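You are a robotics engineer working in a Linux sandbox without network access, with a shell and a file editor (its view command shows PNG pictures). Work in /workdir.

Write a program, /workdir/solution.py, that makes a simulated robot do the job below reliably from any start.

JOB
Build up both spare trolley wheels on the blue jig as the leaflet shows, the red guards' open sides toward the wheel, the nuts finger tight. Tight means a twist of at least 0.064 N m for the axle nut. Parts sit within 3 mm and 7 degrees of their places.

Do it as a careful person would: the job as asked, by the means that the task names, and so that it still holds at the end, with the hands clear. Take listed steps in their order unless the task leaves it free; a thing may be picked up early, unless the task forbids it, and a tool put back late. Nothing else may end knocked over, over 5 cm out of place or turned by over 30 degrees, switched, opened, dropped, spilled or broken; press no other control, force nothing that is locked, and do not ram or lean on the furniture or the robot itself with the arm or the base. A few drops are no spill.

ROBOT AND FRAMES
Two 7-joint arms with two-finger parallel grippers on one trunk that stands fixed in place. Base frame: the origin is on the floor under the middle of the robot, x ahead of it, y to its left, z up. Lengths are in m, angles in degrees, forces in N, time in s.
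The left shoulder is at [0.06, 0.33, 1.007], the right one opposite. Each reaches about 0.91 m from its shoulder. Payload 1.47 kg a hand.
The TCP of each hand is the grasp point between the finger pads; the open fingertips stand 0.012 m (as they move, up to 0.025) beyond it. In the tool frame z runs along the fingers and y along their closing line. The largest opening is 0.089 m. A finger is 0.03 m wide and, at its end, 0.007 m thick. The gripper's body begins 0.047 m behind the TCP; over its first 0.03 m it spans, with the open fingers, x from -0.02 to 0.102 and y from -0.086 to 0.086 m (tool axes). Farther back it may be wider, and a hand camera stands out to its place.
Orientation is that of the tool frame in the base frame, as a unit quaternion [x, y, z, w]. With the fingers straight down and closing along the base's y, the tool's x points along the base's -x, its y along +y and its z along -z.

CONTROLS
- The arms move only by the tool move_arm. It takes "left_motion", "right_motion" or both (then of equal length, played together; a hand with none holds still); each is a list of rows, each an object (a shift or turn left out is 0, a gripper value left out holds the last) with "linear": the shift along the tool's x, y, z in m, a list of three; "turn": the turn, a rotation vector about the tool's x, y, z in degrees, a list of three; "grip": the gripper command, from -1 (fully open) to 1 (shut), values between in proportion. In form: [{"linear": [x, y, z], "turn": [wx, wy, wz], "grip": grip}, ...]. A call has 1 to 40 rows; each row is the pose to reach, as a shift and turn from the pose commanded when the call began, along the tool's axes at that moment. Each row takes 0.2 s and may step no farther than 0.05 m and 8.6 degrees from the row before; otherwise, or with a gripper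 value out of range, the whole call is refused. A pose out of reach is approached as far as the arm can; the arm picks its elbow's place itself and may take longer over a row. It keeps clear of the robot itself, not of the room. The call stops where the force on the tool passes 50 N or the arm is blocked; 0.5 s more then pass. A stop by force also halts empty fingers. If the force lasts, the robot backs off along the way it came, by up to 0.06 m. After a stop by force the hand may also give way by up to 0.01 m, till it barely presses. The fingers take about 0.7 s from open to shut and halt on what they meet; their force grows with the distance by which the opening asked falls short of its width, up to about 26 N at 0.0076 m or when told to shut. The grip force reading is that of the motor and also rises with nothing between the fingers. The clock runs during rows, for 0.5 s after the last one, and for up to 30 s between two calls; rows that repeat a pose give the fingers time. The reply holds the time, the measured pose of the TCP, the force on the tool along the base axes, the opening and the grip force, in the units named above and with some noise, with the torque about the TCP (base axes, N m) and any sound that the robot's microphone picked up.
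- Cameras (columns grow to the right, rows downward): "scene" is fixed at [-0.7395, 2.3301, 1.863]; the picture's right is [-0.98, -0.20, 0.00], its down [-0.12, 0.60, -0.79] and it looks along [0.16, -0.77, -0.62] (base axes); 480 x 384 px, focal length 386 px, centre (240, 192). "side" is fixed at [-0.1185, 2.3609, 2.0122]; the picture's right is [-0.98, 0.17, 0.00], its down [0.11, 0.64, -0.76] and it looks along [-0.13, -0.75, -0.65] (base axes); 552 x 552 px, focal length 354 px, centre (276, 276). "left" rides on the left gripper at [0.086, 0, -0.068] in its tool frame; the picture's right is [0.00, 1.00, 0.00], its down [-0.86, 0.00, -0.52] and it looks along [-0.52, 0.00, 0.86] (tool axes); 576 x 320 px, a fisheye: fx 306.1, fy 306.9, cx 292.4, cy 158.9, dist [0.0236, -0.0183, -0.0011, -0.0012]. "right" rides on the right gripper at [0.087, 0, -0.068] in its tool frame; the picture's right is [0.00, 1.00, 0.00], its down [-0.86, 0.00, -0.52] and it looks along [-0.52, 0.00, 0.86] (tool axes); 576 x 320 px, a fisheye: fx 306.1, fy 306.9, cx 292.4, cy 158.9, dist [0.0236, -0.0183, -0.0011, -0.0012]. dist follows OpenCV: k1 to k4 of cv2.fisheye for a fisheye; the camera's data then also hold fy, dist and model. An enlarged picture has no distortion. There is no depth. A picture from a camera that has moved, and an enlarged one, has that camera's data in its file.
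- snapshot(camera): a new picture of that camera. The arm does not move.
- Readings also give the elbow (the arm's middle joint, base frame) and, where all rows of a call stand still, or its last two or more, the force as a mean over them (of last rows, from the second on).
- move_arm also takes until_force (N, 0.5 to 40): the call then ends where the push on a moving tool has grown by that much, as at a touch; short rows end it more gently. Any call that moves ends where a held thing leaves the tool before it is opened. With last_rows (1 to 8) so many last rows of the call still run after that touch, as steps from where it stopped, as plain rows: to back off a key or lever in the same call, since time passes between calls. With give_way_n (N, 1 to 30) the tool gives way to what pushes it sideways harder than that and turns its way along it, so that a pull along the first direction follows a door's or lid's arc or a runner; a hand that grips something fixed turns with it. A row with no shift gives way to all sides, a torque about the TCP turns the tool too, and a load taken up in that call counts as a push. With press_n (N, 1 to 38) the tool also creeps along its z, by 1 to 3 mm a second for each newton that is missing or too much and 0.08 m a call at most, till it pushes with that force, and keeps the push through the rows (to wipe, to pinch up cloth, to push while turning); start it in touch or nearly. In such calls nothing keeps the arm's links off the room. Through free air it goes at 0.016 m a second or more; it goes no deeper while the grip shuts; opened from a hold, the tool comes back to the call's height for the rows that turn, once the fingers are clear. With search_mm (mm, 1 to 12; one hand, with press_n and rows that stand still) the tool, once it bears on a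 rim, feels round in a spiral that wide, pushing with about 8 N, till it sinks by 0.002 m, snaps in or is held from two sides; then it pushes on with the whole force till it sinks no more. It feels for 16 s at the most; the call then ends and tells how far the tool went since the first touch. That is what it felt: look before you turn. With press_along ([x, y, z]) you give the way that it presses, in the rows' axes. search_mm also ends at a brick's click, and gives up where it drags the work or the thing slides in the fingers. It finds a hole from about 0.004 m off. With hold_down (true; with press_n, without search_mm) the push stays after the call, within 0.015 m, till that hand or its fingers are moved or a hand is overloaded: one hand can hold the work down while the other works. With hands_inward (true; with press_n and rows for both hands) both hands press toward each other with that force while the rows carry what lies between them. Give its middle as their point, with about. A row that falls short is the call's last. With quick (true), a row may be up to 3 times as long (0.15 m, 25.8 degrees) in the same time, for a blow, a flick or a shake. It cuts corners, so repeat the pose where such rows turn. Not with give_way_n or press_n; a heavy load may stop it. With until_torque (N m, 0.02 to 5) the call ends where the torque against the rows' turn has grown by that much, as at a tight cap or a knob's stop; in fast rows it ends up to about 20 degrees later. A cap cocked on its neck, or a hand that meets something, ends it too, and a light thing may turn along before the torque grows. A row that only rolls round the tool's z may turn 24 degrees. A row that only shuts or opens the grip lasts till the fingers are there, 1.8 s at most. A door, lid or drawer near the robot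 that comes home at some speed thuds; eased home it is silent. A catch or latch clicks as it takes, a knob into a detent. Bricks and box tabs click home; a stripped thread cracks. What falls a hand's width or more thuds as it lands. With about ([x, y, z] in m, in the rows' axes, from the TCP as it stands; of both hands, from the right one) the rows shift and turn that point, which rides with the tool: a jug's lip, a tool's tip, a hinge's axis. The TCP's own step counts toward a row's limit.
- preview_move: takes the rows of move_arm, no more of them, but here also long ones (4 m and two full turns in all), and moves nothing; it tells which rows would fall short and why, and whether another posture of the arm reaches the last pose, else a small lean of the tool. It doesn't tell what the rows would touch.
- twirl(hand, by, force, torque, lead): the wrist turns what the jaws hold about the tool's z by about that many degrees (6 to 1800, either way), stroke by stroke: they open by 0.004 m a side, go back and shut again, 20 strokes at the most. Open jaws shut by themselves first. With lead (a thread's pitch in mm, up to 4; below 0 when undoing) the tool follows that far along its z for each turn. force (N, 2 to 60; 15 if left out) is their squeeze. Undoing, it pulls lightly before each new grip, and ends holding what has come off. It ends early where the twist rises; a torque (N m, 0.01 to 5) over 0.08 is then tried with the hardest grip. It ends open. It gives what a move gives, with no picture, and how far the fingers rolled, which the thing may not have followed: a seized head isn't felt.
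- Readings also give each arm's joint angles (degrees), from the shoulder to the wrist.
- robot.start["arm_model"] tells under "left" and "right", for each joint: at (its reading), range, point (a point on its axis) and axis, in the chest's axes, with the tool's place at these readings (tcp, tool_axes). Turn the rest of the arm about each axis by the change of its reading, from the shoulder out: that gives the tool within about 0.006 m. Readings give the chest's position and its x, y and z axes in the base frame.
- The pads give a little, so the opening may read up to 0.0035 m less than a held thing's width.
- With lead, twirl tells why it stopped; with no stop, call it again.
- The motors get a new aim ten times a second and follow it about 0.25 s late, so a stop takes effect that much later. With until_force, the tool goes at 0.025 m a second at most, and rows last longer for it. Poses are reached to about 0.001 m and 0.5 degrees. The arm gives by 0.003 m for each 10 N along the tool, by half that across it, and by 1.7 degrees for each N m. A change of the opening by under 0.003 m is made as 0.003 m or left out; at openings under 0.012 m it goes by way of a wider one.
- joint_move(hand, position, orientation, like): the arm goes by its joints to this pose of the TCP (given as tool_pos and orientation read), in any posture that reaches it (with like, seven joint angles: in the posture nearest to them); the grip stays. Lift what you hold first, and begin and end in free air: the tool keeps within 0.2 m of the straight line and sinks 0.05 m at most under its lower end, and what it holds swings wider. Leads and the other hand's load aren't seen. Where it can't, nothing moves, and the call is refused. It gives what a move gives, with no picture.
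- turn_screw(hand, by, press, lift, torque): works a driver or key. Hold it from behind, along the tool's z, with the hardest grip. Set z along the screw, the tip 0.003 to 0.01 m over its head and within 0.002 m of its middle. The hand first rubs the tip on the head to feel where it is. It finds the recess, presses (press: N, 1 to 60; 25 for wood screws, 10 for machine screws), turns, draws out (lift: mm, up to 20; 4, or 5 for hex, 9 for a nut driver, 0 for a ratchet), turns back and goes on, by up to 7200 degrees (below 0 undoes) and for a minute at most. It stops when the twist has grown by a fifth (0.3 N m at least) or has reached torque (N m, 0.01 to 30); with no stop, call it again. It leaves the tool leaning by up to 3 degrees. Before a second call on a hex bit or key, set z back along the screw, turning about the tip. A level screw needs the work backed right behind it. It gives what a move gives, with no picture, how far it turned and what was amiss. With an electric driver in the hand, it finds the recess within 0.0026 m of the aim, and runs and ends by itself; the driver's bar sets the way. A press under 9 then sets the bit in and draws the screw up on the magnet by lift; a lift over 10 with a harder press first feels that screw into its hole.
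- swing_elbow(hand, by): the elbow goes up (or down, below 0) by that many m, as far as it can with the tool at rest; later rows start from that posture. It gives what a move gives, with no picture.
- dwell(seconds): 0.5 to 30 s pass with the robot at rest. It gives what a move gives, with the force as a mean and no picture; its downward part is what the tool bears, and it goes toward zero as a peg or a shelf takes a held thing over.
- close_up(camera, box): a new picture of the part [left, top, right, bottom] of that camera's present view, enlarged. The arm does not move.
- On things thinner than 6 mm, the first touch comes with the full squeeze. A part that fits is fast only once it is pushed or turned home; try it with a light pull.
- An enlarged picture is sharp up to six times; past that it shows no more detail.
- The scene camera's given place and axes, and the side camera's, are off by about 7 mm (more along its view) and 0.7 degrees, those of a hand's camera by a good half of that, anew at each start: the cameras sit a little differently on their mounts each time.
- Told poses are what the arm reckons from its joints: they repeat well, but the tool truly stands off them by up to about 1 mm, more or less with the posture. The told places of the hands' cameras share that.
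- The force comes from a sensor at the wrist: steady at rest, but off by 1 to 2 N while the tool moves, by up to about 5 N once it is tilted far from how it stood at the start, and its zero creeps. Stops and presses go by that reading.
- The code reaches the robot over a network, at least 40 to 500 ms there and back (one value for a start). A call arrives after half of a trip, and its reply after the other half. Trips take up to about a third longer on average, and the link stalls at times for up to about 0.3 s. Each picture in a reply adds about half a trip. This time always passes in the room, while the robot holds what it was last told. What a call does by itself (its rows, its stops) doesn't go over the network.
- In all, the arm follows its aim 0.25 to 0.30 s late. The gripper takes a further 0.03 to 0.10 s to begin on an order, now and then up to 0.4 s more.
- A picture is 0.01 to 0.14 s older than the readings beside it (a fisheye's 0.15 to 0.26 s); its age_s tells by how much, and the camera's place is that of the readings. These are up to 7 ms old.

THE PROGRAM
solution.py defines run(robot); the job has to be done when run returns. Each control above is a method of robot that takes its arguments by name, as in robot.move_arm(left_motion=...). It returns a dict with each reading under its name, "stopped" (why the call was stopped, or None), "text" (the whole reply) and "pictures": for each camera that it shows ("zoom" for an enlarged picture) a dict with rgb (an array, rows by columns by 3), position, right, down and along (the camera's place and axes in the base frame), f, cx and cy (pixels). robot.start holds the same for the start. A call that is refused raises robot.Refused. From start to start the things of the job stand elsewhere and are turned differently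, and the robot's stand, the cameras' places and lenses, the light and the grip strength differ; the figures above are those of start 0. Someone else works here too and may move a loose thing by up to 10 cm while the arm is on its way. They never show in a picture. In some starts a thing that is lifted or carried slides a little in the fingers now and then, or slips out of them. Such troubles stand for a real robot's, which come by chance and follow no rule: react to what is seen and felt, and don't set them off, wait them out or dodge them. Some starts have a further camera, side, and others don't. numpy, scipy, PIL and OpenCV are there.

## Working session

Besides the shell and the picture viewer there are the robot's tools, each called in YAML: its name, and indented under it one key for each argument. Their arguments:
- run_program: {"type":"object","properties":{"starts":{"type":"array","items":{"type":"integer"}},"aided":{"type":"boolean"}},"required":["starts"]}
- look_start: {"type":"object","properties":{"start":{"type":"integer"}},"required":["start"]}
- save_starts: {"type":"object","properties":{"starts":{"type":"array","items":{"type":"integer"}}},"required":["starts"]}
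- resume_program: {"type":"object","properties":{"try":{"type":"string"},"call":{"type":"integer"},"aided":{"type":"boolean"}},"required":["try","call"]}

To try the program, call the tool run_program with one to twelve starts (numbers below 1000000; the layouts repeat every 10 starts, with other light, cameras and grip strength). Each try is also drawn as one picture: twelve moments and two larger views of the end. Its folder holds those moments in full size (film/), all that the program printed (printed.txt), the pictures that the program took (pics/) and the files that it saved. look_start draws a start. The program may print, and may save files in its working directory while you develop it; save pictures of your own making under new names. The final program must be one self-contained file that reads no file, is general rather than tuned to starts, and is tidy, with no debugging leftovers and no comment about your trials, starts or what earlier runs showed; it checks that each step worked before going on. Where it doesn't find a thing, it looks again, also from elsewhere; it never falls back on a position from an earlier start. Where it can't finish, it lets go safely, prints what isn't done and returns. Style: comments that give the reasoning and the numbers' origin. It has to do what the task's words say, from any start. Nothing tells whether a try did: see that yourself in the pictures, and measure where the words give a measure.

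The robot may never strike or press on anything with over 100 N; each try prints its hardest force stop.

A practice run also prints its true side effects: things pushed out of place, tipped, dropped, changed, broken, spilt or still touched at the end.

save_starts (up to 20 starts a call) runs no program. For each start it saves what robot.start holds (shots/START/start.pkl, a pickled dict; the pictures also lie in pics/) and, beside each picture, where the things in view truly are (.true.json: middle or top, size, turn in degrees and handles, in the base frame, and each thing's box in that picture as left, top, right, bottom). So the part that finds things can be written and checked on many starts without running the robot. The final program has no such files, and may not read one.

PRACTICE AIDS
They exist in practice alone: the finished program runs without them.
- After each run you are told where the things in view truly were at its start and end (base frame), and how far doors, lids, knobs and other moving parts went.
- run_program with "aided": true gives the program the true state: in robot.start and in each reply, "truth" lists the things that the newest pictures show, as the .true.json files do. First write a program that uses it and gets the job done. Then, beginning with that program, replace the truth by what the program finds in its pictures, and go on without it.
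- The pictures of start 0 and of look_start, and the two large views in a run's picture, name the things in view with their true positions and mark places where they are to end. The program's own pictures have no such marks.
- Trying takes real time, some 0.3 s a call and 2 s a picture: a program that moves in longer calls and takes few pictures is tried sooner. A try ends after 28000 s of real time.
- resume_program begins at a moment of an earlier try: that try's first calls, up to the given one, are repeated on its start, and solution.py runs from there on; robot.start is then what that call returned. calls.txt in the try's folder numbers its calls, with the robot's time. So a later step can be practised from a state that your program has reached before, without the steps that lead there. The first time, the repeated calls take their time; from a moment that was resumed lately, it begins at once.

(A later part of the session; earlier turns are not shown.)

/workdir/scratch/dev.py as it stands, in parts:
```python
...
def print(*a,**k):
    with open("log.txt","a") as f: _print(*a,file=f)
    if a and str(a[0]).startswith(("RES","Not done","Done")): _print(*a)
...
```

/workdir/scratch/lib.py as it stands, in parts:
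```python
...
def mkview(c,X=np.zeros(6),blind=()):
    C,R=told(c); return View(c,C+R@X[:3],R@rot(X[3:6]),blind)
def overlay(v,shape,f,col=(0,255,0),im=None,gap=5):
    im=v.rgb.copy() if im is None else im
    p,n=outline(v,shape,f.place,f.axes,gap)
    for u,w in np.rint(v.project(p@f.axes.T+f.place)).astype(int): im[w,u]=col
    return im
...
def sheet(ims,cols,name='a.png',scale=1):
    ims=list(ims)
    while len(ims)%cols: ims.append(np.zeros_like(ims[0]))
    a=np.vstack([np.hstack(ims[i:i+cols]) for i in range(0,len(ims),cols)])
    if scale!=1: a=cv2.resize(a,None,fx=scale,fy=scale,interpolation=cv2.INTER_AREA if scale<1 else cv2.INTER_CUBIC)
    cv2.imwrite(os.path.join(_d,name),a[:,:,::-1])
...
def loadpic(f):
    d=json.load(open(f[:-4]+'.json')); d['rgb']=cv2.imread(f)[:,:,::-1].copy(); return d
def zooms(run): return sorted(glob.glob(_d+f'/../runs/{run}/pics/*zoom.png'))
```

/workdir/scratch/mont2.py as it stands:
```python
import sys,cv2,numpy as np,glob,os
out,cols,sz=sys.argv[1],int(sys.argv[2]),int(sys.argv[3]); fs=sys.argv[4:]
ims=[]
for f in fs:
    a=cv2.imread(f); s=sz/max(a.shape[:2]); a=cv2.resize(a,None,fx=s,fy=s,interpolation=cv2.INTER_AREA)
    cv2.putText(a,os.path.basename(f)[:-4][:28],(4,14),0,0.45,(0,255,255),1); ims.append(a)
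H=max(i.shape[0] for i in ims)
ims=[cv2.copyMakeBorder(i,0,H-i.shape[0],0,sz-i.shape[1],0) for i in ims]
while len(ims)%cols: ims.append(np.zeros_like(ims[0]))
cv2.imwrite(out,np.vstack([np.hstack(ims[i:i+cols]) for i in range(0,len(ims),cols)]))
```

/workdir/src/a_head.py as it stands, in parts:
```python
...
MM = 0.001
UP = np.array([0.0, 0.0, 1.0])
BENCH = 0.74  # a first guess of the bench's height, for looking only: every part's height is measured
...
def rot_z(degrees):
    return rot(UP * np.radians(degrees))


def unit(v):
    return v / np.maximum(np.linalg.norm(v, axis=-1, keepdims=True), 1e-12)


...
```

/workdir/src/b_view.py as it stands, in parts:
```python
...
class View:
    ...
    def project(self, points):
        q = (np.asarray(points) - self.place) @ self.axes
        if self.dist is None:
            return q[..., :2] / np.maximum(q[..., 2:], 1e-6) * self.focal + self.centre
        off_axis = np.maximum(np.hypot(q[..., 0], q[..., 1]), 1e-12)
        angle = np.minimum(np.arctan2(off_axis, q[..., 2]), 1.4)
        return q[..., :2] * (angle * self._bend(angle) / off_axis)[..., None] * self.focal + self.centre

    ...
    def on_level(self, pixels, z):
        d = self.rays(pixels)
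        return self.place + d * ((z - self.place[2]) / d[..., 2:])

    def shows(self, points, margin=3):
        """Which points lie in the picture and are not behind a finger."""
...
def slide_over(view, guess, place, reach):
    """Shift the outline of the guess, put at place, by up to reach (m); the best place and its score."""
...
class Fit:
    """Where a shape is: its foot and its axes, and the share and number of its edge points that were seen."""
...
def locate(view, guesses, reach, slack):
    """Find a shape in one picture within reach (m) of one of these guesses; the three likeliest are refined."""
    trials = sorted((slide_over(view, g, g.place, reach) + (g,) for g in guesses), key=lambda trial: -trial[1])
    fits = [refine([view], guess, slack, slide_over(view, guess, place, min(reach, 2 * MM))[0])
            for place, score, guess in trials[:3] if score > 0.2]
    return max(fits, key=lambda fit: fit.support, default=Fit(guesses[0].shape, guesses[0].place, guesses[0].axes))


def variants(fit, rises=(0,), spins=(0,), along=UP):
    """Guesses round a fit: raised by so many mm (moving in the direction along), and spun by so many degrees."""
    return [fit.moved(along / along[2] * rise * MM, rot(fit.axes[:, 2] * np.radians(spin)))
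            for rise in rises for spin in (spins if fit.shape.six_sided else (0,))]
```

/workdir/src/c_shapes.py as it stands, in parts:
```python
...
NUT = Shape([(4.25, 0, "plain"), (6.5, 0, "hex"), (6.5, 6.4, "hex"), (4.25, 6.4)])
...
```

```bash
cd /workdir; grep -v "fit find" runs/016_start49/log.txt | sed -n 1,175p | cut -c1-200 | grep -v "move_arm right  \|move_arm left  "
```

```text
#1 t4 joint_move left  [0.5602, 0.3306, 1.0203] F [0.0, 0.1, 0.2] op 0.0888 g 0.1 J [-16   5  17 103  -1  73   1] E0.336 
#2 t8 joint_move right  [0.56, -0.3299, 1.02] F [-0.1, 0.0, 0.0] op 0.0888 g 0.0 J [ 26   5 -26 103   2  73  -2] E-0.320 
#9 t18 joint_move right  [0.5598, -0.3302, 1.0201] F [-0.3, 0.2, 0.2] op 0.0888 g 0.0 J [ 22   5 -23 103   2  73  -1] E-0.322 
   fit cal SOCKET [683.19 -70.93 755.5 ] yaw 30.0 tilt 0.0 sup 0.61 d001
   fit cal SOCKET [683.27 -70.68 755.57] yaw 30.1 tilt 0.0 sup 0.63 d002
   fit cal SOCKET [683.33 -70.19 755.61] yaw 30.2 tilt 0.0 sup 0.66 d003
   fit cal SOCKET [683.1  -70.05 755.57] yaw 29.9 tilt 0.0 sup 0.60 d004
   fit cal SOCKET [684.21 -71.64 756.35] yaw 31.0 tilt 0.0 sup 0.56 d005
   fit cal SOCKET [685.75 -70.29 756.59] yaw 30.0 tilt 0.0 sup 0.55 d006
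calib [ -1.04  -1.45  -1.72  -1.98  -2.82  -1.62 685.59 -70.38 766.59] [ 0.01 -0.01 -0.06  0.08 -0.1  -0.07 -0.02  0.09 -0.05 -0.09  0.03 -0.03 -0.02  0.07  0.15  0.04  0.02  0.04]
   fit cal SOCKET [685.53 -70.37 757.02] yaw 30.2 tilt 0.0 sup 0.60 d007
calib [ -0.99  -1.21  -2.05  -1.39  -2.9   -1.74 685.65 -70.43 767.02] [ 0.03 -0.04 -0.08  0.05 -0.11 -0.08 -0.04  0.08 -0.05 -0.12  0.01 -0.05 -0.01  0.11  0.12  0.04  0.1  -0.03  0.02 -0.04  0.14]
#26 t52 move_arm left {'until_force': 4} [0.6946, -0.0758, 0.7917] F [-0.2, 0.3, 0.5] op 0.0208 g 0.0 J [ 22  68  25  45 -26  60   9] E0.199 stopped in row 24 (left hand): the force on the tool change
#28 t55 move_arm left {'until_force': 4} [0.6947, -0.0756, 0.7917] F [-0.1, 0.0, 0.6] op 0.0208 g 0.0 J [ 22  68  25  45 -26  60   9] E0.199 stopped in row 7 (left hand): the force on the tool changed
calib [ -1.01  -2.6    0.27  -1.29  -2.8   -1.73 685.65 -70.44 764.31] [ 0.04 -0.03 -0.08  0.05 -0.11 -0.08 -0.04  0.08 -0.05 -0.12  0.01 -0.05 -0.02  0.11  0.12  0.04  0.1  -0.02  0.02 -0.04  0.14]
#31 t64 joint_move left  [0.5594, 0.3303, 1.0202] F [-0.1, 0.0, -0.3] op 0.0208 g 0.1 J [-18   4  19 103  -2  73   1] E0.336 
   fit cal SOCKET [ 690.82 -195.24  758.72] yaw 29.7 tilt 0.0 sup 0.66 d008
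   fit cal SOCKET [ 690.78 -195.99  758.21] yaw 29.1 tilt 0.0 sup 0.61 d009
   fit cal SOCKET [ 690.2  -197.47  757.06] yaw 29.1 tilt 0.0 sup 0.53 d010
   fit cal SOCKET [ 690.79 -197.2   756.59] yaw 30.1 tilt 0.0 sup 0.67 d011
   fit cal SOCKET [ 691.03 -202.4   756.37] yaw 29.5 tilt 0.0 sup 0.62 d012
   fit cal SOCKET [ 685.62 -200.15  756.21] yaw 29.6 tilt 0.0 sup 0.59 d013
calib [   1.69    3.78    4.58   -2.2    10.47   -1.85  685.54 -200.16  766.21] [ 0.    0.08  0.13  0.07  0.12  0.   -0.13 -0.21 -0.08  0.04 -0.03 -0.07 -0.02  0.05 -0.02  0.   -0.01 -0.04]
   fit cal SOCKET [ 685.18 -200.36  756.67] yaw 29.9 tilt 0.0 sup 0.55 d014
calib [   1.68    4.07    4.27   -1.9    10.47   -1.88  685.52 -200.16  766.67] [ 0.01  0.08  0.11  0.06  0.11 -0.01 -0.14 -0.2  -0.1   0.03 -0.05 -0.08 -0.02  0.06 -0.03  0.02 -0.   -0.06 -0.06 -0.02
#48 t97 move_arm right {'until_force': 4} [0.6992, -0.1969, 0.7904] F [-0.3, -0.1, 0.7] op 0.0208 g 0.0 J [ 20  46 -12  82  11  50  -6] E-0.254 stopped in row 23 (right hand): the force on the tool ch
#50 t100 move_arm right {'until_force': 4} [0.6989, -0.1971, 0.7904] F [-0.5, -0.1, 0.5] op 0.0208 g 0.0 J [ 20  46 -12  82  11  50  -6] E-0.254 stopped in row 7 (right hand): the force on the tool ch
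calib [   1.67    2.92    6.18   -1.89   10.51   -1.79  685.52 -200.16  764.44] [ 0.01  0.08  0.11  0.06  0.12 -0.01 -0.14 -0.21 -0.09  0.03 -0.05 -0.08 -0.02  0.06 -0.03  0.02 -0.   -0.06 -0.06 -0.02
wall -0.6062144499783244
wall -0.6059964350294423
#85 t166 joint_move right  [0.5601, -0.3299, 1.0202] F [0.1, -0.1, 0.1] op 0.0888 g 0.0 J [ 20   4 -20 103   2  73  -1] E-0.323 
   loose BEARING [ 614. -522.  759.] 0.65
   loose NUT [ 673. -523.  756.] 0.71
   loose BOLT [ 703. -516.  752.] 0.52
   loose BEARING [ 614. -466.  759.] 0.58
   loose BEARING [ 613. -410.  758.] 0.62
   loose NUT [ 672. -466.  757.] 0.66
   loose SPACER [ 672. -411.  754.] 0.5
   loose BEARING [ 613. -354.  757.] 0.6
   loose SPACER [ 672. -354.  754.] 0.67
   loose BOLT [ 594. -226.  745.] 0.6
   loose GUARD_UP [610.  94. 758.] 0.83
   loose GUARD_DOWN [692. 118. 752.] 0.73
   loose WHEEL [849.  -1. 740.] 0.72
   loose GUARD_UP [586. 176. 758.] 0.78
   loose GUARD_DOWN [668. 200. 751.] 0.76
   loose WHEEL [896. 143. 740.] 0.69
STEP bolt left
   plan right heading 11 end 26 lean 0
#99 t188 joint_move left  [0.5603, 0.3294, 1.0196] F [0.2, 0.3, -0.2] op 0.0884 g 0.0 J [-17   4  18 103  -2  73   1] E0.336 
   fit first BOLT [ 593.32 -227.43  740.84] yaw 14.4 tilt 0.0 sup 0.72 d015
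   fit second BOLT [ 593.28 -227.51  740.57] yaw 14.6 tilt 0.0 sup 0.73 d016
   fit both BOLT [ 593.23 -227.5   740.52] yaw 14.6 tilt 0.0 sup 0.71 
#105 t198 move_arm right {'until_force': 6} [0.593, -0.2281, 0.7885] F [0.1, 0.0, 0.4] op 0.0175 g 0.2 J [ 21  28 -11 111   8  42  -6] E-0.272 
   grip [ 0.34 -0.55 48.18]
#107 t201 move_arm right {'until_force': 15} [0.5938, -0.2278, 0.8031] F [0.2, 0.1, 0.2] op 0.0081 g 27.7 J [ 22  27 -12 111   8  43  -5] E-0.274 
   fit axis SOCKET [685.29 -70.19 754.28] yaw 29.8 tilt 0.0 sup 0.53 d017
   fit held BOLT [634.21 -95.07 809.4 ] yaw 30.1 tilt 0.1 sup 0.56 d018
   slid [-0.45  0.44 -0.37] [ 0.1  0.1 -0.9]
   off [0.32 0.02 8.19]
#112 t210 move_arm right {'until_force': 6} [0.6849, -0.07, 0.8081] F [0.3, -0.1, 0.6] op 0.0081 g 27.8 J [27 52 -6 67  6 62 -6] E-0.218 
   off [-0.18 -0.28  0.99] end 0.0
   fit seat BOLT_END [685.68 -70.27 760.52] yaw -0.0 tilt 0.2 sup 0.72 d019
   fit seat BOLT_END [685.56 -70.28 760.26] yaw 0.0 tilt 0.4 sup 0.80 d020
   fit seat_both BOLT_END [685.5  -70.31 760.02] yaw 0.0 tilt 0.4 sup 0.61 
   seat bolt [-0.15  0.12  0.71] 0.61
STEP bolt right
   plan right heading -16 end 29 lean 0
#120 t221 joint_move right  [0.5602, -0.3293, 1.02] F [-0.2, 0.1, 0.1] op 0.0888 g 0.0 J [ 17   5 -18 103   1  73  -1] E-0.324 
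   fit first BOLT [ 703.64 -515.88  750.94] yaw 45.5 tilt 0.0 sup 0.69 d021
   fit second BOLT [ 703.4  -515.76  750.49] yaw 44.9 tilt 0.0 sup 0.67 d022
   fit both BOLT [ 703.57 -515.83  750.73] yaw 45.2 tilt 0.0 sup 0.67 
#126 t232 move_arm right {'until_force': 6} [0.7039, -0.5158, 0.7991] F [0.1, 0.2, 0.1] op 0.0175 g 0.1 J [ -3  52 -20  70  18  61  -9] E-0.363 
   grip [-0.5  -0.27 48.26]
#128 t235 move_arm right {'until_force': 15} [0.7034, -0.5162, 0.8136] F [0.4, 0.1, -0.3] op 0.0081 g 27.7 J [ -3  51 -20  70  18  62  -9] E-0.363 
   fit axis SOCKET [ 685.55 -200.25  754.59] yaw 29.8 tilt 0.0 sup 0.55 d023
   fit held BOLT [ 634.22 -227.92  809.99] yaw 90.2 tilt 0.5 sup 0.60 d024
   slid [-0.52  0.46 -0.06] [-0.1  0.2 -0. ]
   off [-0.45  0.23  9.65]
#133 t246 move_arm right {'until_force': 6} [0.6855, -0.1992, 0.8086] F [-0.3, -0.3, 2.6] op 0.0081 g 27.6 J [ 19  43  -9  82   8  55 -21] E-0.262 
   off [-0.55  0.13  0.95] end 0.0
   fit seat BOLT_END [ 685.5  -200.03  760.33] yaw 0.0 tilt 0.2 sup 0.72 d025
   fit seat BOLT_END [ 685.5  -200.45  760.31] yaw 0.0 tilt 0.3 sup 0.84 d026
   fit seat_both BOLT_END [ 685.5  -200.04  760.26] yaw 0.0 tilt 0.2 sup 0.40 
RES seat bolt [-0.02  0.11  0.82] 0.4
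STEP lower guard left
   plan right heading 38 end 23 lean 0
#141 t259 joint_move right  [0.5598, -0.3299, 1.0196] F [0.0, -0.2, 0.0] op 0.0884 g 0.1 J [ 21   4 -22 103   2  72  -1] E-0.323 
   fit first GUARD_UP [609.82  93.6  758.38] yaw -0.0 tilt 0.0 sup 0.83 d027
   fit second GUARD_UP [609.56  93.78 758.7 ] yaw -0.0 tilt 0.0 sup 0.74 d028
   fit both GUARD_UP [609.6   93.8  758.74] yaw -0.0 tilt 0.0 sup 0.54 
#147 t270 move_arm right {'until_force': 6} [0.6097, 0.0939, 0.7832] F [0.1, 0.0, 0.5] op 0.0605 g 0.0 J [38 59 -1 58  1 64  0] E-0.160 
   grip [-0.11  0.09 24.46]
#149 t273 move_arm right {'until_force': 15} [0.6095, 0.0937, 0.7968] F [0.0, 0.0, 0.0] op 0.0512 g 27.5 J [38 58 -1 58  1 65  0] E-0.161 
   fit axis BOLT_END [685.03 -70.3  759.75] yaw -0.0 tilt 0.0 sup 0.82 d029
   fit held GUARD_UP [633.4  -92.58 810.18] yaw -15.1 tilt 0.5 sup 0.77 d030
   slid [0.19 0.03 0.47] [-0.4  0.1  0. ]
   off [ 0.72  0.23 47.27]
#154 t288 move_arm right {'until_force': 6} [0.6855, -0.0701, 0.7899] F [-0.5, -0.1, 2.3] op 0.0512 g 27.3 J [26 53 -6 67  6 60 -3] E-0.217 
   off [0.57 0.22 5.67] end 5.0
   fit seat GUARD_UP [685.87 -70.57 765.1 ] yaw 29.7 tilt 0.1 sup 0.77 d031
   fit seat GUARD_UP [685.86 -70.63 765.05] yaw 29.7 tilt 0.3 sup 0.80 d032
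   fit seat_both GUARD_UP [685.87 -70.6  765.08] yaw 29.7 tilt 0.2 sup 0.78 
   seat lower guard [ 0.22 -0.17  0.77] 0.78
STEP lower guard right
   plan right heading 44 end 12 lean 4
#162 t300 joint_move right  [0.5603, -0.3305, 1.0202] F [-0.1, -0.2, 0.3] op 0.0888 g 0.1 J [ 16   5 -17 103   1  73  -1] E-0.324 
   fit first GUARD_UP [585.61 176.22 758.4 ] yaw -0.0 tilt 0.0 sup 0.81 d033
```

```bash
cd /workdir && cat > scratch/brief.sh <<'EOF'
#!/bin/bash
# compact view of a run's log
grep -E "STEP|plan|fit both|slid|off |seat |RES|twirl|grip |fit axis|held_wide|press_n" $1/log.txt | grep -v "fit seat " | sed -E 's/ +/ /g; s/\[ /[/g; s/ \]/]/g; s/yaw -?0.0 //; s/tilt 0.0 //; s/fit both [A-Z_]+/B/; s/fit axis [A-Z_]+/A/; s/ d[0-9]{3}//; s/heading //' | awk '/^STEP/{printf "\n"} {printf "%s |",$0}' | cut -c1-${2:-700}
EOF
chmod +x scratch/brief.sh; scratch/brief.sh runs/016_start49 1100 | head -17; scratch/brief.sh runs/016_start40 1100| head -16
```

```text
STEP bolt left | plan right 11 end 26 lean 0 | B [593.23 -227.5 740.52] yaw 14.6 sup 0.71  | grip [0.34 -0.55 48.18] | A [685.29 -70.19 754.28] yaw 29.8 sup 0.53 | slid [-0.45 0.44 -0.37] [0.1 0.1 -0.9] | off [0.32 0.02 8.19] | off [-0.18 -0.28 0.99] end 0.0 | seat bolt [-0.15 0.12 0.71] 0.61 |
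STEP bolt right | plan right -16 end 29 lean 0 | B [703.57 -515.83 750.73] yaw 45.2 sup 0.67  | grip [-0.5 -0.27 48.26] | A [685.55 -200.25 754.59] yaw 29.8 sup 0.55 | slid [-0.52 0.46 -0.06] [-0.1 0.2 -0.] | off [-0.45 0.23 9.65] | off [-0.55 0.13 0.95] end 0.0 |RES seat bolt [-0.02 0.11 0.82] 0.4 |
STEP lower guard left | plan right 38 end 23 lean 0 | B [609.6 93.8 758.74] sup 0.54  | grip [-0.11 0.09 24.46] | A [685.03 -70.3 759.75] sup 0.82 | slid [0.19 0.03 0.47] [-0.4 0.1 0.] | off [0.72 0.23 47.27] | off [0.57 0.22 5.67] end 5.0 | seat lower guard [0.22 -0.17 0.77] 0.78 |
STEP lower guard right | plan right 44 end 12 lean 4 | B [585.58 176.24 758.5] sup 0.78  | grip [-0.41 -0.08 23.84] | A [685.19 -200.12 759.65] sup 0.84 | slid [-0.18 0.2 0.62] [0.1 -0.1 0.] | off [-0.74 0.43 46.12] | off [-0.04 0.03 5.32] end 5.0 |RES seat lower guard [0. -0.13 1.14] 0.73 |
STEP lower bearing left | plan right -19 end 23 lean 0 | B [614.69 -521.63 758.88] sup 0.50  | grip [0.04 -0.37 27.51] | A [685.37 -70.34 759.71] sup 0.71 | slid [-0.58 0.42 0.04] [-0.2 0.1 -0.] | off [0.45 -0.1 47.15] | off [0.15 0. 11.75] end 12.3 |RES seat lower bearing [0.05 0.39 1.48] 0.45 |RES seat lower bearing [-0.18 0.12 1.73] 0.43 |
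STEP lower bearing right | plan right -8 end 12 lean 0 | B [613.55 -409.61 758.7] sup 0.63  | grip [0.06 -0.21 27.1] | A [685.12 -200.07 759.89] sup 0.74 | slid [-0.15 0.31 -0.32] [-0.2 -0. -0.] | off [0.02 0.44 45.87] | off [0.02 0.14 12.87] end 13.1 | seat lower bearing [-0.36 -0.25 0.93] 0.65 |
STEP spacer left | plan right -2 end 23 lean 0 | B [670.94 -352.97 758.6] sup 0.75  | grip [0.28 -0.33 27.7] | A [685.33 -70.13 759.73] sup 0.64 | slid [-0.13 0.55 0.18] [-0.1 -0.1 0.] | off [0.4 -0.44 46.51] | off [0.4 0.16 16.01] end 15.0 |RES seat spacer [0.07 0.22 1.54] 0.48 |RES seat spacer [-0.25 -0.54 0.89] 0.39 |
STEP spacer right | plan right -8 end 12 lean 0 | B [671.46 -408.94 758.63] sup 0.74  | grip [-0.15 0.47 27.37] | A [685.16 -200.28 759.79] sup 0.73 | slid [-0.32 0.59 0.34] [-0. 0. -0.] | off [-0.09 -0.21 46.35] | off [0.57 -0.11 15.55] end 15.0 | seat spacer [0.53 -0.09 0.92] 0.55 |
STEP wheel left | plan left -23 end -33 lean 40 | B [849.24 -1.07 740.19] sup 0.52  | grip [-24.42 -0.01 38.52] | A [686.16 -70.47 759.44] sup 0.59 | slid [0.66 0.62 -0.14] [0.1 -0.1 0.1] | off [0.15 -0.4 46.14] | off [0.66 -0.58 17.43] end 8.0 | off [0.15 -0.7 8.94] end 8.0 | seat wheel [0.22 -0.65 0.5] 0.68 |
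STEP wheel right | plan left -13 end -40 lean 42 | B [896.37 142.3 740.45] sup 0.71  | grip [-24.8 0.34 38.08] | A [686. -200.55 759.56] sup 0.58 | slid [0.37 0.94 0.19] [-0.2 0.2 -0.2] | off [-1.59 0.34 46.68] | off [-1.06 0.73 8.57] end 8.0 | seat wheel [-0.04 0.49 0.51] 0.65 |
STEP upper bearing left | plan right -2 end 23 lean 0 | B [613.06 -353.42 758.36] sup 0.48  | grip [-0.24 -0.13 28.24] | A [685.25 -70.35 759.68] sup 0.73 | slid [0.21 0.38 -0.66] [-0.2 -0.2 0.] | off [0.68 -0.06 46.31] | off [0.58 -0.36 30.31] end 30.3 |RES seat upper bearing [0.12 -0.28 1.53] 0.65 |RES seat upper bearing [0.38 -0.03 1.74] 0.65 |
STEP upper bearing right | plan right -14 end 12 lean 0 | B [614.31 -465.51 758.71] sup 0.45  | grip [-0.02 0.52 27.49] | A [685.1 -200.27 759.81] sup 0.69 | slid [-0.24 0.88 0.05] [-0. -0. -0.] | off [-0.08 0.05 46.12] | off [0.42 -0.35 31.32] end 30.3 |RES seat upper bearing [-0.26 0.22 5.78] 0.67 |RES seat upper bearing [-0.19 0.56 1.03] 0.65 |
STEP upper guard left | plan left -12 end -33 lean 8 | B [668.4 200.09 752.42] sup 0.69  | grip [-4.15 -0.55 24.75] | A [686.17 -70.5 759.59] sup 0.67 | slid [-0.28 0.7 -0.14] [-0.6 -0.1 -0.1] | off [0.35 0.07 46.31] | off [0.25 -0.23 32.51] end 32.2 | seat upper guard [0.56 0.03 0.92] 0.68 |
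STEP upper guard right | plan right 35 end 12 lean 16 | B [692.22 117.98 752.43] sup 0.72  | grip [-10.93 -0.42 24.4] | A [685.57 -200.01 759.65] sup 0.77 | slid [0.27 0.18 0.42] [-0.5 -0.1 -0.1] | off [-0. 0.21 46.17] | off [-0.5 0.01 31.27] end 31.7 | seat upper guard [-0.18 0.19 0.84] 0.8 |
STEP nut left | plan right -29 end 23 lean 1 | B [673.13 -521.45 759.49] yaw 60.4 sup 0.57  | grip [-0.15 0.2 27.01] | A [685.64 -70.24 759.75] sup 0.65 | slid [-0.65 0.58 -0.25] [0. -0.2 0.1] | off [0.1 0.29 45.73] |#436 t866 twirl right {'by': 1800, 'force': 15, 'torque': 0.1, 'lead': 1.25} [0.6848, -0.0713, 0.8263] F [0.1, -0.3, 0.0] op 0.0204 g 0.1 J [38 52 -26 68 22 64 160] E-0.186 fingers rolled: 1070.0 strokes: 7 | twirl ['chest axes: [[1.0, 0.0, 0.0], [0.0, 1.0, 0.0], [0.0, 0.0, 1.0]]', 'fingers rolled: 1070.0', 'strokes: 7'] |#437 t918 twirl right {'by': 1800, 'force': 15, 'torque': 0.1, 'lead': 1.25} [0.6845, -0.0696, 0.824] F [0.1, -0.3, 0.3] op 0.0204 g 0.1 J [21 49 3 69 -3 61 17] E-0.237 fingers rolled: 543.0 strokes: 6 stopped: the twist at the wrist rose to the torque asked for | twirl ['fingers rolled: 543.0', 'strokes: 6', 'stopped: the twist at the wrist rose to the torque asked for'] |RES seat nut [-0.25 0.22 2.06] 0.58 |RES trouble nut left it is not in its place 442 |
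STEP nut left | plan right -29 end 23 lean 1 | B [672.74 -465.59 759.47] yaw 60.4 sup 0.51  | grip [0.3 0.21 27.24] | A [685.44 -70.17 759.57] sup 0.90 | slid [-0.99 0.29 0.55] [-0.1 0.1 -0.6] | off [-0.65 -0.47 45.99] |#458 t1012 twirl right {'by': 1800, 'force': 15, 'torque': 0.1, 'lead': 1.25} [0.6845, -0.0696, 0.8302] F [-0.1, -0.6, 0.0] op 0.0212 g 0.0 J [38 52 -26 66 22 65 160] E-0.187 fingers rolled: 1070.0 strokes: 7 | twirl ['chest axes: [[1.0, 0.0, 0.0], [0.0, 1.0, 0.0], [0.0, 0.0, 1.0]]', 'fingers rolled: 1070.0', 'strokes: 7'] |#459 t1082 twirl right {'by': 1800, 'force': 15, 'torque': 0.1, 'lead': 1.25} [0.6843, -0.0689, 0.8305] F [0.1, -0.4, 0.2] op 0.0212 g 0.0 J [37 52 -24 66 20 65 162] E-0.189 fingers rolled: 1080.0 strokes: 7 | twirl ['chest axes: [[1.0, 0.0, 0.0], [0.0, 1.0, 0.0], [0.0, 0.0, 1.0]]', 'fingers rolled: 1080.0', 'strokes: 7'] |#460 t1151 twirl right {'by': 1800, 'force': 15, 'torque': 0.1, 'lead': 1.25} [0.6827, -0.069, 0.8299] F [0.1, -0.8, 0.3] op 0.0212 g 0.1 J [37 52 -24 66 20 66 162] E-0.189 fingers rolled: 1080.0 strokes: 7 | twirl ['chest axes: 

STEP bolt left | plan left -40 end -48 lean 0 | B [604.28 -129.48 740.78] yaw 38.4 sup 0.66  | grip [0.49 -0.58 47.62] | A [683.91 29.01 754.25] yaw 30.0 sup 0.61 | slid [0.06 0.91 0.14] [0.3 0.7 -0.2] | off [-0.09 0.07 8.71] | off [-0.09 -0.13 0.71] end 0.0 |RES seat bolt [0.25 -0.35 1.33] 0.59 |
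STEP bolt right | plan right -3 end 39 lean 0 | B [562.32 -358.39 740.14] yaw -12.3 sup 0.52  | grip [0. -0.22 48.27] | A [684.89 -100.43 753.57] yaw 30.0 sup 0.59 | slid [-0.44 -0.17 0.22] [0.5 -0.1 0.5] | off [0.99 0.14 8.78] | off [0.4 -0.19 4.08] end 0.0 | off [0.66 0.1 4.38] end 0.0 |#140 t264 move_arm right {'press_n': 8, 'search_mm': 3, 'press_along': [-0.0006761852747652859, 0.0018825158093317572, 0.9999979994518499]} [0.6857, -0.1003, 0.8053] F [-4.8, -1.8, 10.1] op 0.0077 g 28.3 J [23 48 -4 73 4 58 -21] E-0.234 the right tool went since the first touch: [-0.0004, 0.0002, -0.0062] |RES search bolt [1.03 0.27 -1.72] |RES seat bolt [0.57 0.32 1.09] 0.54 |
STEP lower guard left | plan left -8 end -26 lean 0 | B [594.27 255.15 758.24] sup 0.81  | grip [-0.01 0.2 24.36] | A [683.63 28.79 759.71] sup 0.78 | slid [0.06 0.63 -0.35] [-0.2 -0.2 0.] | off [0.3 -0.55 46.86] | off [0.41 -0.31 5.96] end 5.0 | seat lower guard [0.35 -0.59 0.82] 0.8 |
STEP lower guard right | plan right 42 end 20 lean 8 | B [615.15 171.92 756.92] sup 0.73  | grip [-3.87 0.42 24.18] | A [685.33 -100.36 758.83] sup 0.78 | slid [0.22 -0.18 0.05] [-0. 0.1 -0.] | off [-0.11 0.39 45.17] | off [0.29 0.09 5.47] end 5.0 | seat lower guard [0.82 0.16 0.76] 0.69 |
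STEP lower bearing left | plan right 10 end 30 lean 2 | B [628.07 -225.48 758.25] sup 0.61  | grip [-0.57 -0.15 27.95] | A [685.35 29.42 759.46] sup 0.79 | slid [-0.62 -0.07 0.09] [0.1 0.2 0.] | off [0.45 0.07 46.3] | off [0.55 -0.23 11.9] end 12.3 | seat lower bearing [1.9 0.21 0.02] 0.63 |
STEP lower bearing right | plan right -6 end 20 lean 0 | B [656.69 -391.23 757.31] sup 0.61  | grip [-0.56 0.64 27.49] | A [684.97 -100.46 758.84] sup 0.78 | slid [0.45 0.13 -0.47] [0.1 0.1 0.] | off [0.88 -0.17 45.64] | off [0.58 0.13 12.24] end 12.8 |RES seat lower bearing [0.46 0.5 0.86] 0.44 |
STEP spacer left | plan right 5 end 30 lean 2 | B [693.92 -270.94 757.52] sup 0.52  | grip [-0.21 -0.13 27.79] | A [685.3 29.44 759.51] sup 0.75 | slid [0.1 -0.13 0.1] [0.3 0.2 0.] | off [-0.63 -0.17 45.58] | off [-0.23 -0.67 14.78] end 15.0 |RES seat spacer [1.22 -0.07 -0.39] 0.35 |
STEP spacer right | plan right 10 end 20 lean 0 | B [684.5 -215.52 758.] sup 0.76  | grip [-0. -0.02 27.5] | A [685.18 -100.25 758.87] sup 0.71 | slid [-0.19 -0.25 0.77] [0.1 0.1 0.] | off [-0.14 0.53 46.19] | off [0.06 0.33 15.69] end 15.0 | seat spacer [0.23 0.26 0.83] 0.58 |
STEP wheel left | plan left -22 end -26 lean 26 | B [809.06 29.11 740.52] sup 0.69  | grip [-19.14 0.45 40.26] | A [684.2 28.92 759.57] sup 0.82 | slid [-0.03 0.23 0.08] [-0. 0. -0.] | off [0.29 0.36 46.6] | off [0.09 0.36 8.8] end 8.0 | seat wheel [0.39 -0.4 0.77] 0.71 |
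STEP wheel right | plan left -11 end -35 lean 42 | B [903.41 172.43 740.6] sup 0.70  | grip [-23.79 0.42 37.64] | A [684.23 -101.29 758.65] sup 0.63 | slid [0.12 0.86 0.32] [-0.1 0.3 -0.1] | off [-0.26 -0.39 45.51] | off [0.54 -0.49 19.01] end 8.0 | off [0.32 -0.41 9.33] end 8.0 |RES seat wheel [-0.48 -0.94 1.6] 0.73 | seat wheel [0.78 -0.17 0.11] 0.52 |
STEP upper bearing left | plan right 5 end 30 lean 2 | B [637.29 -280.9 757.63] sup 0.46  | grip [-0.6 -0.15 27.77] | A [685.45 29.29 759.32] sup 0.73 | slid [0.36 0.01 0.03] [0.1 0.2 0.] | off [0.81 0. 46.78] | off [0.41 -0.3 30.08] end 30.6 | seat upper bearing [1.31 0.71 0.02] 0.49 |
STEP upper bearing right | plan right -1 end 20 lean 0 | B [646.76 -336.13 757.23] sup 0.57  | grip [-0.8 -0.57 28.16] | A [685.25 -100.67 758.89] sup 0.65 | slid [0.54 0.24 -0.69] [-0. 0. 0.] | off [0.48 -0.14 46.19] | off [0.38 -0.24 30.89] end 30.4 |RES seat upper bearing [0.51 0.22 2.49] 0.63 |RES seat upper bearing [0.81 -0.03 1.31] 0.5 |
STEP upper guard left | plan left -5 end -26 lean 0 | B [677.96 274.73 752.34] sup 0.76  | grip [-0.75 0.54 25.56] | A [683.95 29.04 759.81] sup 0.76 | slid [0.1 0.48 -0.14] [-0.4 0.1 -0.] | off [0.79 0.1 46.25] | off [0.49 0.2 29.65] end 29.9 | seat upper guard [0.4 -0.1 0.43] 0.78 |
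STEP upper guard right | plan left -12 end -35 lean 12 | B [697.54 191.33 752.35] sup 0.76  | grip [-8.43 -0.13 24.95] | A [683.82 -100.87 758.81] sup 0.72 | slid [0.79 0.67 -0.17] [0.1 -0. 0.] | off [-0.02 0.22 46.25] | off [0.13 0.01 32.54] end 32.1 |RES seat upper guard [-1.07 -0.5 2.22] 0.63 | seat upper guard [0.17 0.09 0.39] 0.73 |
STEP nut left | plan right -21 end 30 lean 1 | B [714.26 -381.37 758.15] yaw 10.2 sup 0.58  | grip [-0.41 -0.04 27.05] | A [685.57 29.35 759.43] sup 0.75 | slid [-0.2 0.1 0.03] [0.3 -0. 1.4] | off [1.15 0.1 46.88] |#440 t871 twirl right {'by': 1800, 'force': 15, 'torque': 0.1, 'lead': 1.25} [0.6843, 0.0294, 0.8248] F [-0.3, 0.3, 0.3] op 0.0213 g 0.0 J [36 66 -18 39 17 75 155] E-0.172 fingers rolled: 1060.0 strokes: 7 | twirl ['chest axes: [[1.0, 0.0, 0.0], [0.0, 1.0, 0.0], [0.0, 0.0, 1.0]]', 'fingers rolled: 1060.0', 'strokes: 7'] |#441 t923 twirl right {'by': 1800, 'force': 15, 'torque': 0.1, 'lead': 1.25} [0.6843, 0.0289, 0.8234] F [0.0, -0.1, 0.4] op 0.0204 g 0.0 J [29 65 4 40 -4 74 12] E-0.188 fingers rolled: 542.0 strokes: 6 stopped: the twist at the wrist rose to the torque asked for | twirl ['fingers rolled: 542.0', 'strokes: 6', 'stopped: the twist at the wrist rose to the torque asked for'] |RES seat nut [1.91 0.43 2.12] 0.57 |RES trouble nut left it is not in its place 446 |
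```

```bash
cd /workdir && ls -la --time-style=full-iso runs/016_start49/ | awk '{print $7,$9}' | sed -n '4,6p;60p;100p;$p'; ls -la --time-style=full-iso solution.py; tail -3 runs/016_start49/calls.txt | cut -c1-200; du -sh runs; df -h . | tail -1; for s in 40 49; do grep "fit seat " runs/016_start$s/log.txt | awk '{printf "%s %s, ",$3,$(NF-1)}'; echo; grep "fit held \|fit first\|fit second" runs/016_start$s/log.txt | awk '{printf "%s:%s %s, ",substr($2,1,1),$3,$(NF-1)}'; echo; done
```

```text
00:00:00.000000000 calls.txt
22:24:57.796397968 d001_cal.jpg
22:25:00.243753908 d002_cal.jpg
22:33:31.674373709 d056_held.jpg
22:40:09.469924399 d096_second.jpg
22:24:36.762948090 solution.py
-rw-r--r-- 1 agent agent 56738 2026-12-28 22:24:05.471494270 +0000 solution.py
744 1674.1 s close_up
745 1677.1 s move_arm
746 1678.2 s joint_move
1.4G	runs
/dev/vda        252G  2.8G   79G   4% /
BOLT_END 0.69, BOLT_END 0.86, BOLT_END 0.75, BOLT_END 0.82, GUARD_UP 0.80, GUARD_UP 0.84, GUARD_UP 0.77, GUARD_UP 0.81, BEARING 0.55, BEARING 0.72, BEARING 0.55, BEARING 0.73, SPACER 0.59, SPACER 0.68, SPACER 0.57, SPACER 0.63, WHEEL 0.69, WHEEL 0.73, WHEEL 0.68, WHEEL 0.80, WHEEL 0.65, WHEEL 0.73, BEARING 0.56, BEARING 0.75, BEARING 0.44, BEARING 0.73, BEARING 0.57, BEARING 0.73, GUARD_DOWN 0.76, GUARD_DOWN 0.87, GUARD_DOWN 0.77, GUARD_DOWN 0.92, GUARD_DOWN 0.72, GUARD_DOWN 0.84, NUT 0.88, NUT 0.91, 
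f:BOLT 0.84, s:BOLT 0.81, h:BOLT 0.75, f:BOLT 0.72, s:BOLT 0.77, h:BOLT 0.73, f:GUARD_UP 0.85, s:GUARD_UP 0.78, h:GUARD_UP 0.83, f:GUARD_UP 0.83, s:GUARD_UP 0.77, h:GUARD_UP 0.77, f:BEARING 0.66, s:BEARING 0.63, h:BEARING 0.62, f:BEARING 0.66, s:BEARING 0.64, h:BEARING 0.66, f:SPACER 0.78, s:SPACER 0.72, h:SPACER 0.77, f:SPACER 0.79, s:SPACER 0.81, h:SPACER 0.78, f:WHEEL 0.78, s:WHEEL 0.70, h:WHEEL 0.71, f:WHEEL 0.79, s:WHEEL 0.74, h:WHEEL 0.63, f:BEARING 0.68, s:BEARING 0.64, h:BEARING 0.63, f:BEARING 0.67, s:BEARING 0.64, h:BEARING 0.66, f:GUARD_DOWN 0.80, s:GUARD_DOWN 0.73, h:GUARD_DOWN 0.91, f:GUARD_DOWN 0.87, s:GUARD_DOWN 0.76, h:GUARD_DOWN 0.83, f:NUT 0.87, s:NUT 0.92, h:NUT 0.78, 
BOLT_END 0.72, BOLT_END 0.80, BOLT_END 0.72, BOLT_END 0.84, GUARD_UP 0.77, GUARD_UP 0.80, GUARD_UP 0.75, GUARD_UP 0.79, BEARING 0.56, BEARING 0.67, BEARING 0.56, BEARING 0.67, BEARING 0.56, BEARING 0.66, SPACER 0.57, SPACER 0.68, SPACER 0.60, SPACER 0.67, SPACER 0.53, SPACER 0.68, WHEEL 0.64, WHEEL 0.74, WHEEL 0.64, WHEEL 0.74, BEARING 0.55, BEARING 0.74, BEARING 0.56, BEARING 0.74, BEARING 0.60, BEARING 0.72, BEARING 0.56, BEARING 0.75, GUARD_DOWN 0.70, GUARD_DOWN 0.82, GUARD_DOWN 0.72, GUARD_DOWN 0.90, NUT 0.90, NUT 0.90, 
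f:BOLT 0.72, s:BOLT 0.73, h:BOLT 0.56, f:BOLT 0.69, s:BOLT 0.67, h:BOLT 0.60, f:GUARD_UP 0.83, s:GUARD_UP 0.74, h:GUARD_UP 0.77, f:GUARD_UP 0.81, s:GUARD_UP 0.75, h:GUARD_UP 0.75, f:BEARING 0.66, s:BEARING 0.63, h:BEARING 0.66, f:BEARING 0.67, s:BEARING 0.65, h:BEARING 0.65, f:SPACER 0.77, s:SPACER 0.86, h:SPACER 0.71, f:SPACER 0.74, s:SPACER 0.87, h:SPACER 0.69, f:WHEEL 0.74, s:WHEEL 0.69, h:WHEEL 0.60, f:WHEEL 0.74, s:WHEEL 0.66, h:WHEEL 0.55, f:BEARING 0.68, s:BEARING 0.65, h:BEARING 0.66, f:BEARING 0.63, s:BEARING 0.66, h:BEARING 0.66, f:GUARD_DOWN 0.82, s:GUARD_DOWN 0.68, h:GUARD_DOWN 0.83, f:GUARD_DOWN 0.88, s:GUARD_DOWN 0.68, h:GUARD_DOWN 0.76, f:NUT 0.87, s:NUT 0.91, h:NUT 0.77, f:NUT 0.88, s:NUT 0.93, h:NUT 0.78, 
```

```bash
cd /workdir && python3 scratch/mont2.py scratch/a.png 6 300 $(ls runs/016_start49/d*_held.jpg | sed -n '1p;3p;5p;7p;9p;15p') $(ls runs/016_start49/d*_seat.jpg | sed -n '1,2p;9,10p;15,16p;25,26p;29,32p;39,42p') $(ls runs/016_start49/d*_first.jpg | sed -n '15p') $(ls runs/016_start49/d*_second.jpg | sed -n '15p')
```

```text
(no output)
```

View /workdir/scratch/a.png

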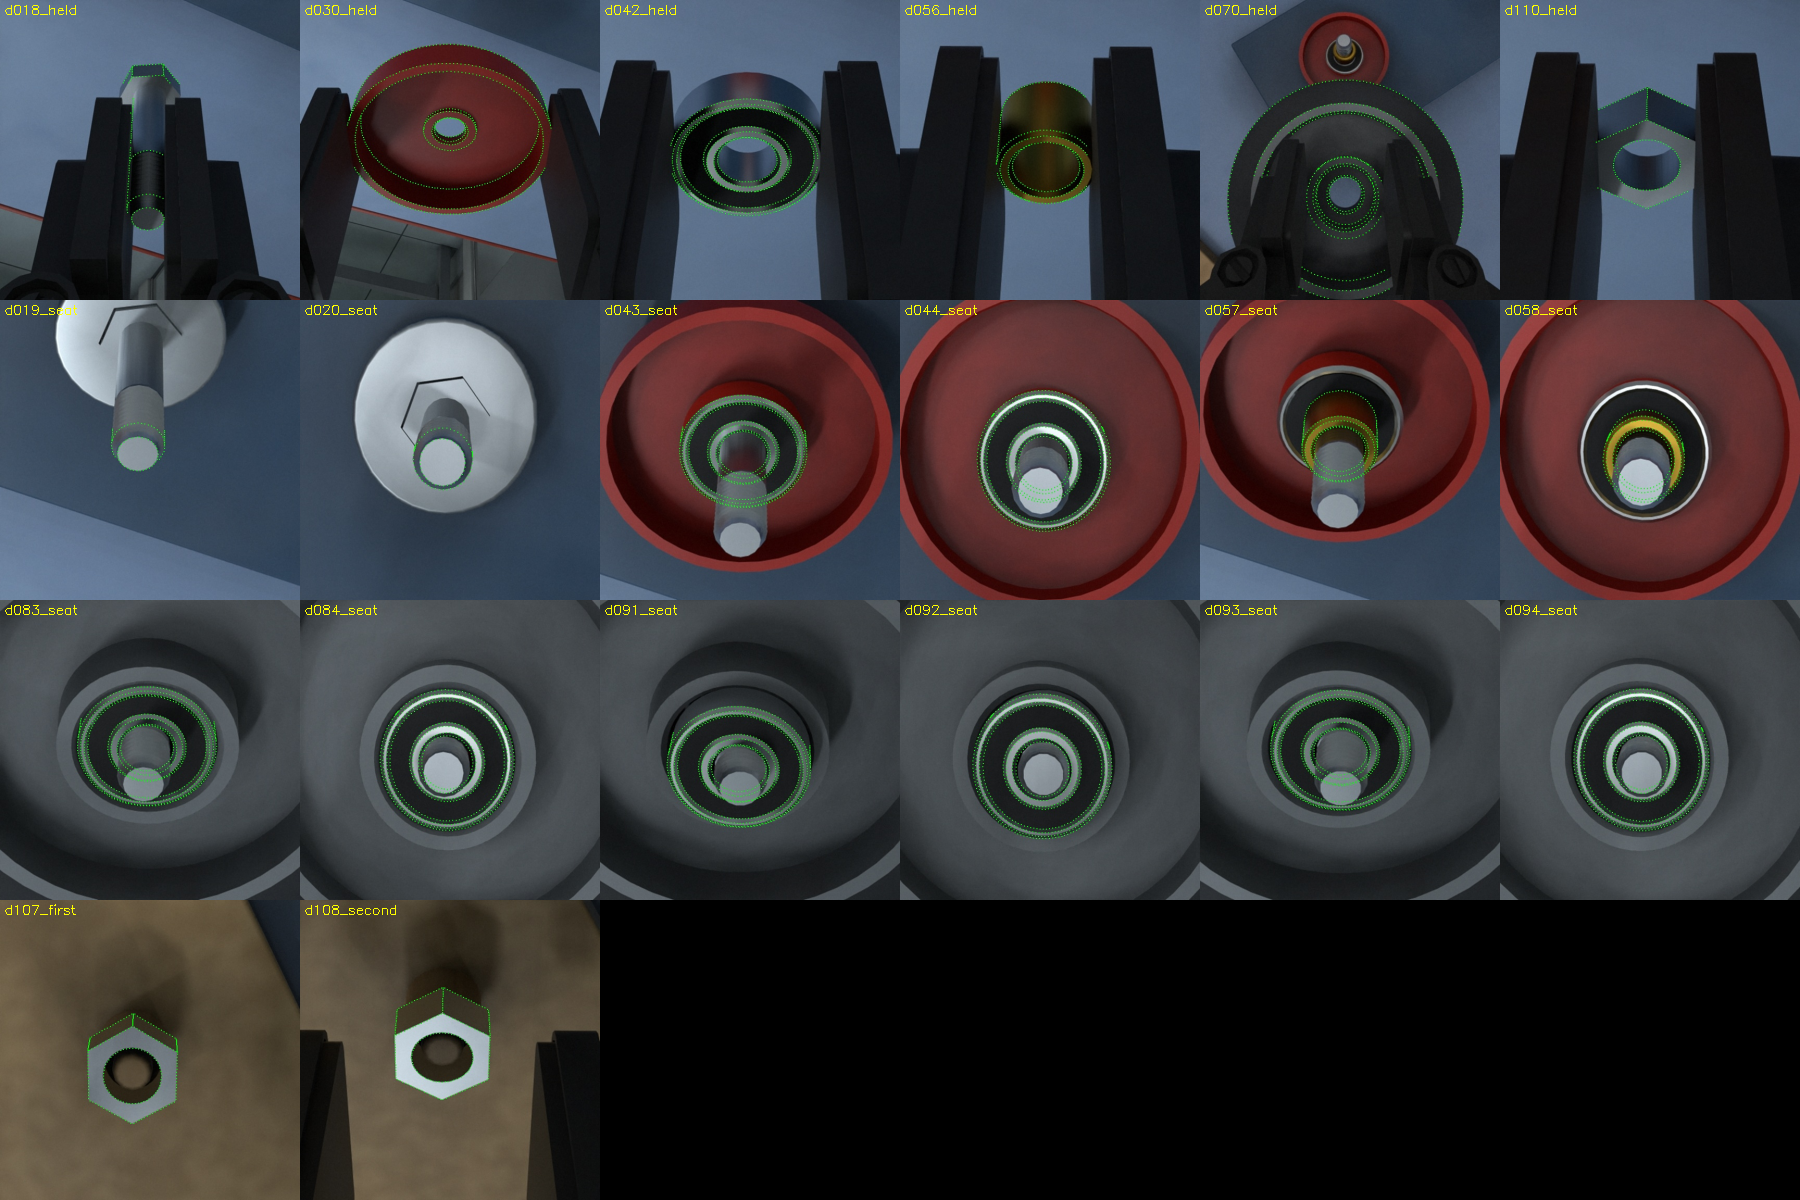

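```bash
cd /workdir && grep -E "fit find|loose|wall" runs/016_start40/log.txt | cut -c1-100 | sed -n 1,90p | awk '{printf "%s;",$0}' | sed -E 's/ +/ /g; s/yaw [-0-9.]+ tilt 0.0//g; s/fit find//g'; echo; grep "^calib" runs/016_start40/log.txt | tail -1 | cut -c1-80; sed -n '50,70p' runs/016_start40/calls.txt | tr '\n' ';'; ls runs/016_start40/pics | sed -n '40,70p' | grep png | tr '\n' ' '
```

```text
  SOCKET [ 686.82 -100.02 748.43]  sup 0.60 ;  SOCKET [686.77 32.46 747.53]  sup 0.67 ;wall -0.5058314303259794;  BOLT [ 564.05 -357.97 744.44]  sup 0.65 ;  BEARING [ 657.63 -391.09 757.86]  sup 0.56 ;  NUT [ 715.18 -381.34 756.4 ]  sup 0.71 ;  BOLT [ 563.95 -358.08 744.4 ]  sup 0.64 ;  BOLT [ 563.96 -358.08 744.5 ]  sup 0.65 ;  BEARING [ 648.32 -336.31 755.47]  sup 0.54 ;  BEARING [ 638.26 -280.45 755.98]  sup 0.55 ;  SPACER [ 696.07 -270.12 753.27]  sup 0.60 ;wall -0.5060312661906117;  BOLT [ 606.89 -128. 744.91]  sup 0.66 ;  BEARING [ 628.51 -225.37 757.52]  sup 0.66 ;  SPACER [ 686.28 -217.36 753.42]  sup 0.53 ;  WHEEL [811.06 30.09 739.77]  sup 0.73 ;  GUARD_UP [613.82 171.41 757.83]  sup 0.85 ;  GUARD_DOWN [697.77 190.93 751.87]  sup 0.84 ;  GUARD_UP [594.41 255.27 758.15]  sup 0.85 ;  GUARD_DOWN [678.27 274.78 751.91]  sup 0.91 ;  WHEEL [903.54 172.06 740.58]  sup 0.69 ; loose BEARING [ 658. -391. 758.] 0.56; loose NUT [ 715. -381. 756.] 0.71; loose BOLT [ 564. -358. 744.] 0.65; loose BEARING [ 648. -336. 755.] 0.54; loose BEARING [ 638. -280. 756.] 0.55; loose SPACER [ 696. -270. 753.] 0.6; loose BOLT [ 607. -128. 745.] 0.66; loose BEARING [ 629. -225. 758.] 0.66; loose SPACER [ 686. -217. 753.] 0.53; loose WHEEL [811. 30. 740.] 0.73; loose GUARD_UP [614. 171. 758.] 0.85; loose GUARD_DOWN [698. 191. 752.] 0.84; loose GUARD_UP [594. 255. 758.] 0.85; loose GUARD_DOWN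 [678. 275. 752.] 0.91; loose WHEEL [904. 172. 741.] 0.69;wall -0.505537302496886;wall -0.5057318819959647;wall -0.5052325390805948;wall -0.5052326597286293;wall -0.5062317895423952;wall -0.5050277898368395;wall -0.5053293753184471;wall -0.5044324777473722;wall -0.505829390306794;wall -0.5058331646253108;wall -0.5054309042038068;wall -0.5047270319197403;wall -0.5058304833788281;wall -0.505132100345625;wall -0.5057334684247738;wall -0.505133436753291;
calib [  -1.67    0.75   -0.1     2.15    6.5     3.37  685.1  -100.52  763.53] 
50 94.0 s move_arm;51 96.2 s move_arm;52 97.4 s move_arm;53 100.7 s move_arm;54 101.0 s snapshot;55 101.7 s close_up;56 102.5 s close_up;57 103.2 s close_up;58 105.0 s close_up;59 107.5 s close_up;60 109.4 s close_up;61 113.5 s move_arm;62 113.8 s snapshot;63 114.5 s close_up;64 115.3 s close_up;65 117.2 s close_up;66 119.3 s close_up;67 120.0 s close_up;68 121.2 s close_up;69 126.4 s move_arm;70 126.7 s snapshot;050_zoom.png 053_zoom.png 056_zoom.png 058_zoom.png 069_right.png 070_zoom.png 071_zoom.png 072_zoom.png 073_zoom.png 074_zoom.png 076_zoom.png 079_right.png 080_zoom.png 081_zoom.png 082_zoom.png 083_zoom.png 
```

```bash
cd /workdir/scratch && cat > t15.py <<'EOF'
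from lib import *
X=np.array([-1.67,0.75,-0.1,2.15,6.5,3.37])*MM
P=np.array([0.704,-0.325,0.758]); ims=[]
fs=zooms('016_start40')
for f in fs:
    c=json.load(open(f[:-4]+'.json'))
    if c['position'][2]<1.05 or c['position'][1]>0.1: continue
    v=mkview(loadpic(f),X)
    if not v.shows(P[None],40)[0]: continue
    g=Fit(NUT,P,rot_z(10)); a=locate(v,variants(g,(0,),range(0,60,15)),0.004,(0.03,0.004,0))
    cell=np.array([0.71,-0.34,0.755]); guess=Fit(NUT, v.on_level(v.project(cell), BENCH + NUT.height / 2) - UP * NUT.height / 2)
    G=variants(guess,(9,),range(0,60,15),unit(cell-v.place))
    b=locate(v,G,0.024,(0.03,0.004,0))
    print(f[-12:],v.project(P).round(),(a.place*1000).round(1),round(a.support,2),(b.place*1000).round(1),round(b.support,2),[(round(s,2),(p*1000).round()) for p,s in (slide_over(v,h,h.place,0.024) for h in G)])
    ims.append(overlay(v,NUT,b))
    if len(ims)==3: break
sheet(ims,3)
EOF
python3 t15.py
```

```text
076_zoom.png [385. 130.] [ 704.6 -325.8  760.1] 0.74 [ 705.6 -325.9  755.6] 0.72 [(np.float32(0.63), array([ 707., -326.,  749.])), (np.float32(0.66), array([ 707., -326.,  749.])), (np.float32(0.53), array([ 707., -326.,  749.])), (np.float32(0.49), array([ 707., -326.,  749.]))]
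503_zoom.png [385. 137.] [ 704.5 -325.6  760.1] 0.75 [ 705.5 -325.8  755. ] 0.73 [(np.float32(0.63), array([ 707., -326.,  749.])), (np.float32(0.68), array([ 707., -326.,  749.])), (np.float32(0.53), array([ 707., -326.,  749.])), (np.float32(0.49), array([ 707., -326.,  749.]))]
555_zoom.png [111. 238.] [ 704.3 -325.5  759.3] 0.65 [ 705.  -326.3  754.6] 0.68 [(np.float32(0.61), array([ 706., -327.,  749.])), (np.float32(0.67), array([ 706., -327.,  749.])), (np.float32(0.5), array([ 706., -327.,  749.])), (np.float32(0.45), array([ 706., -328.,  749.]))]
```

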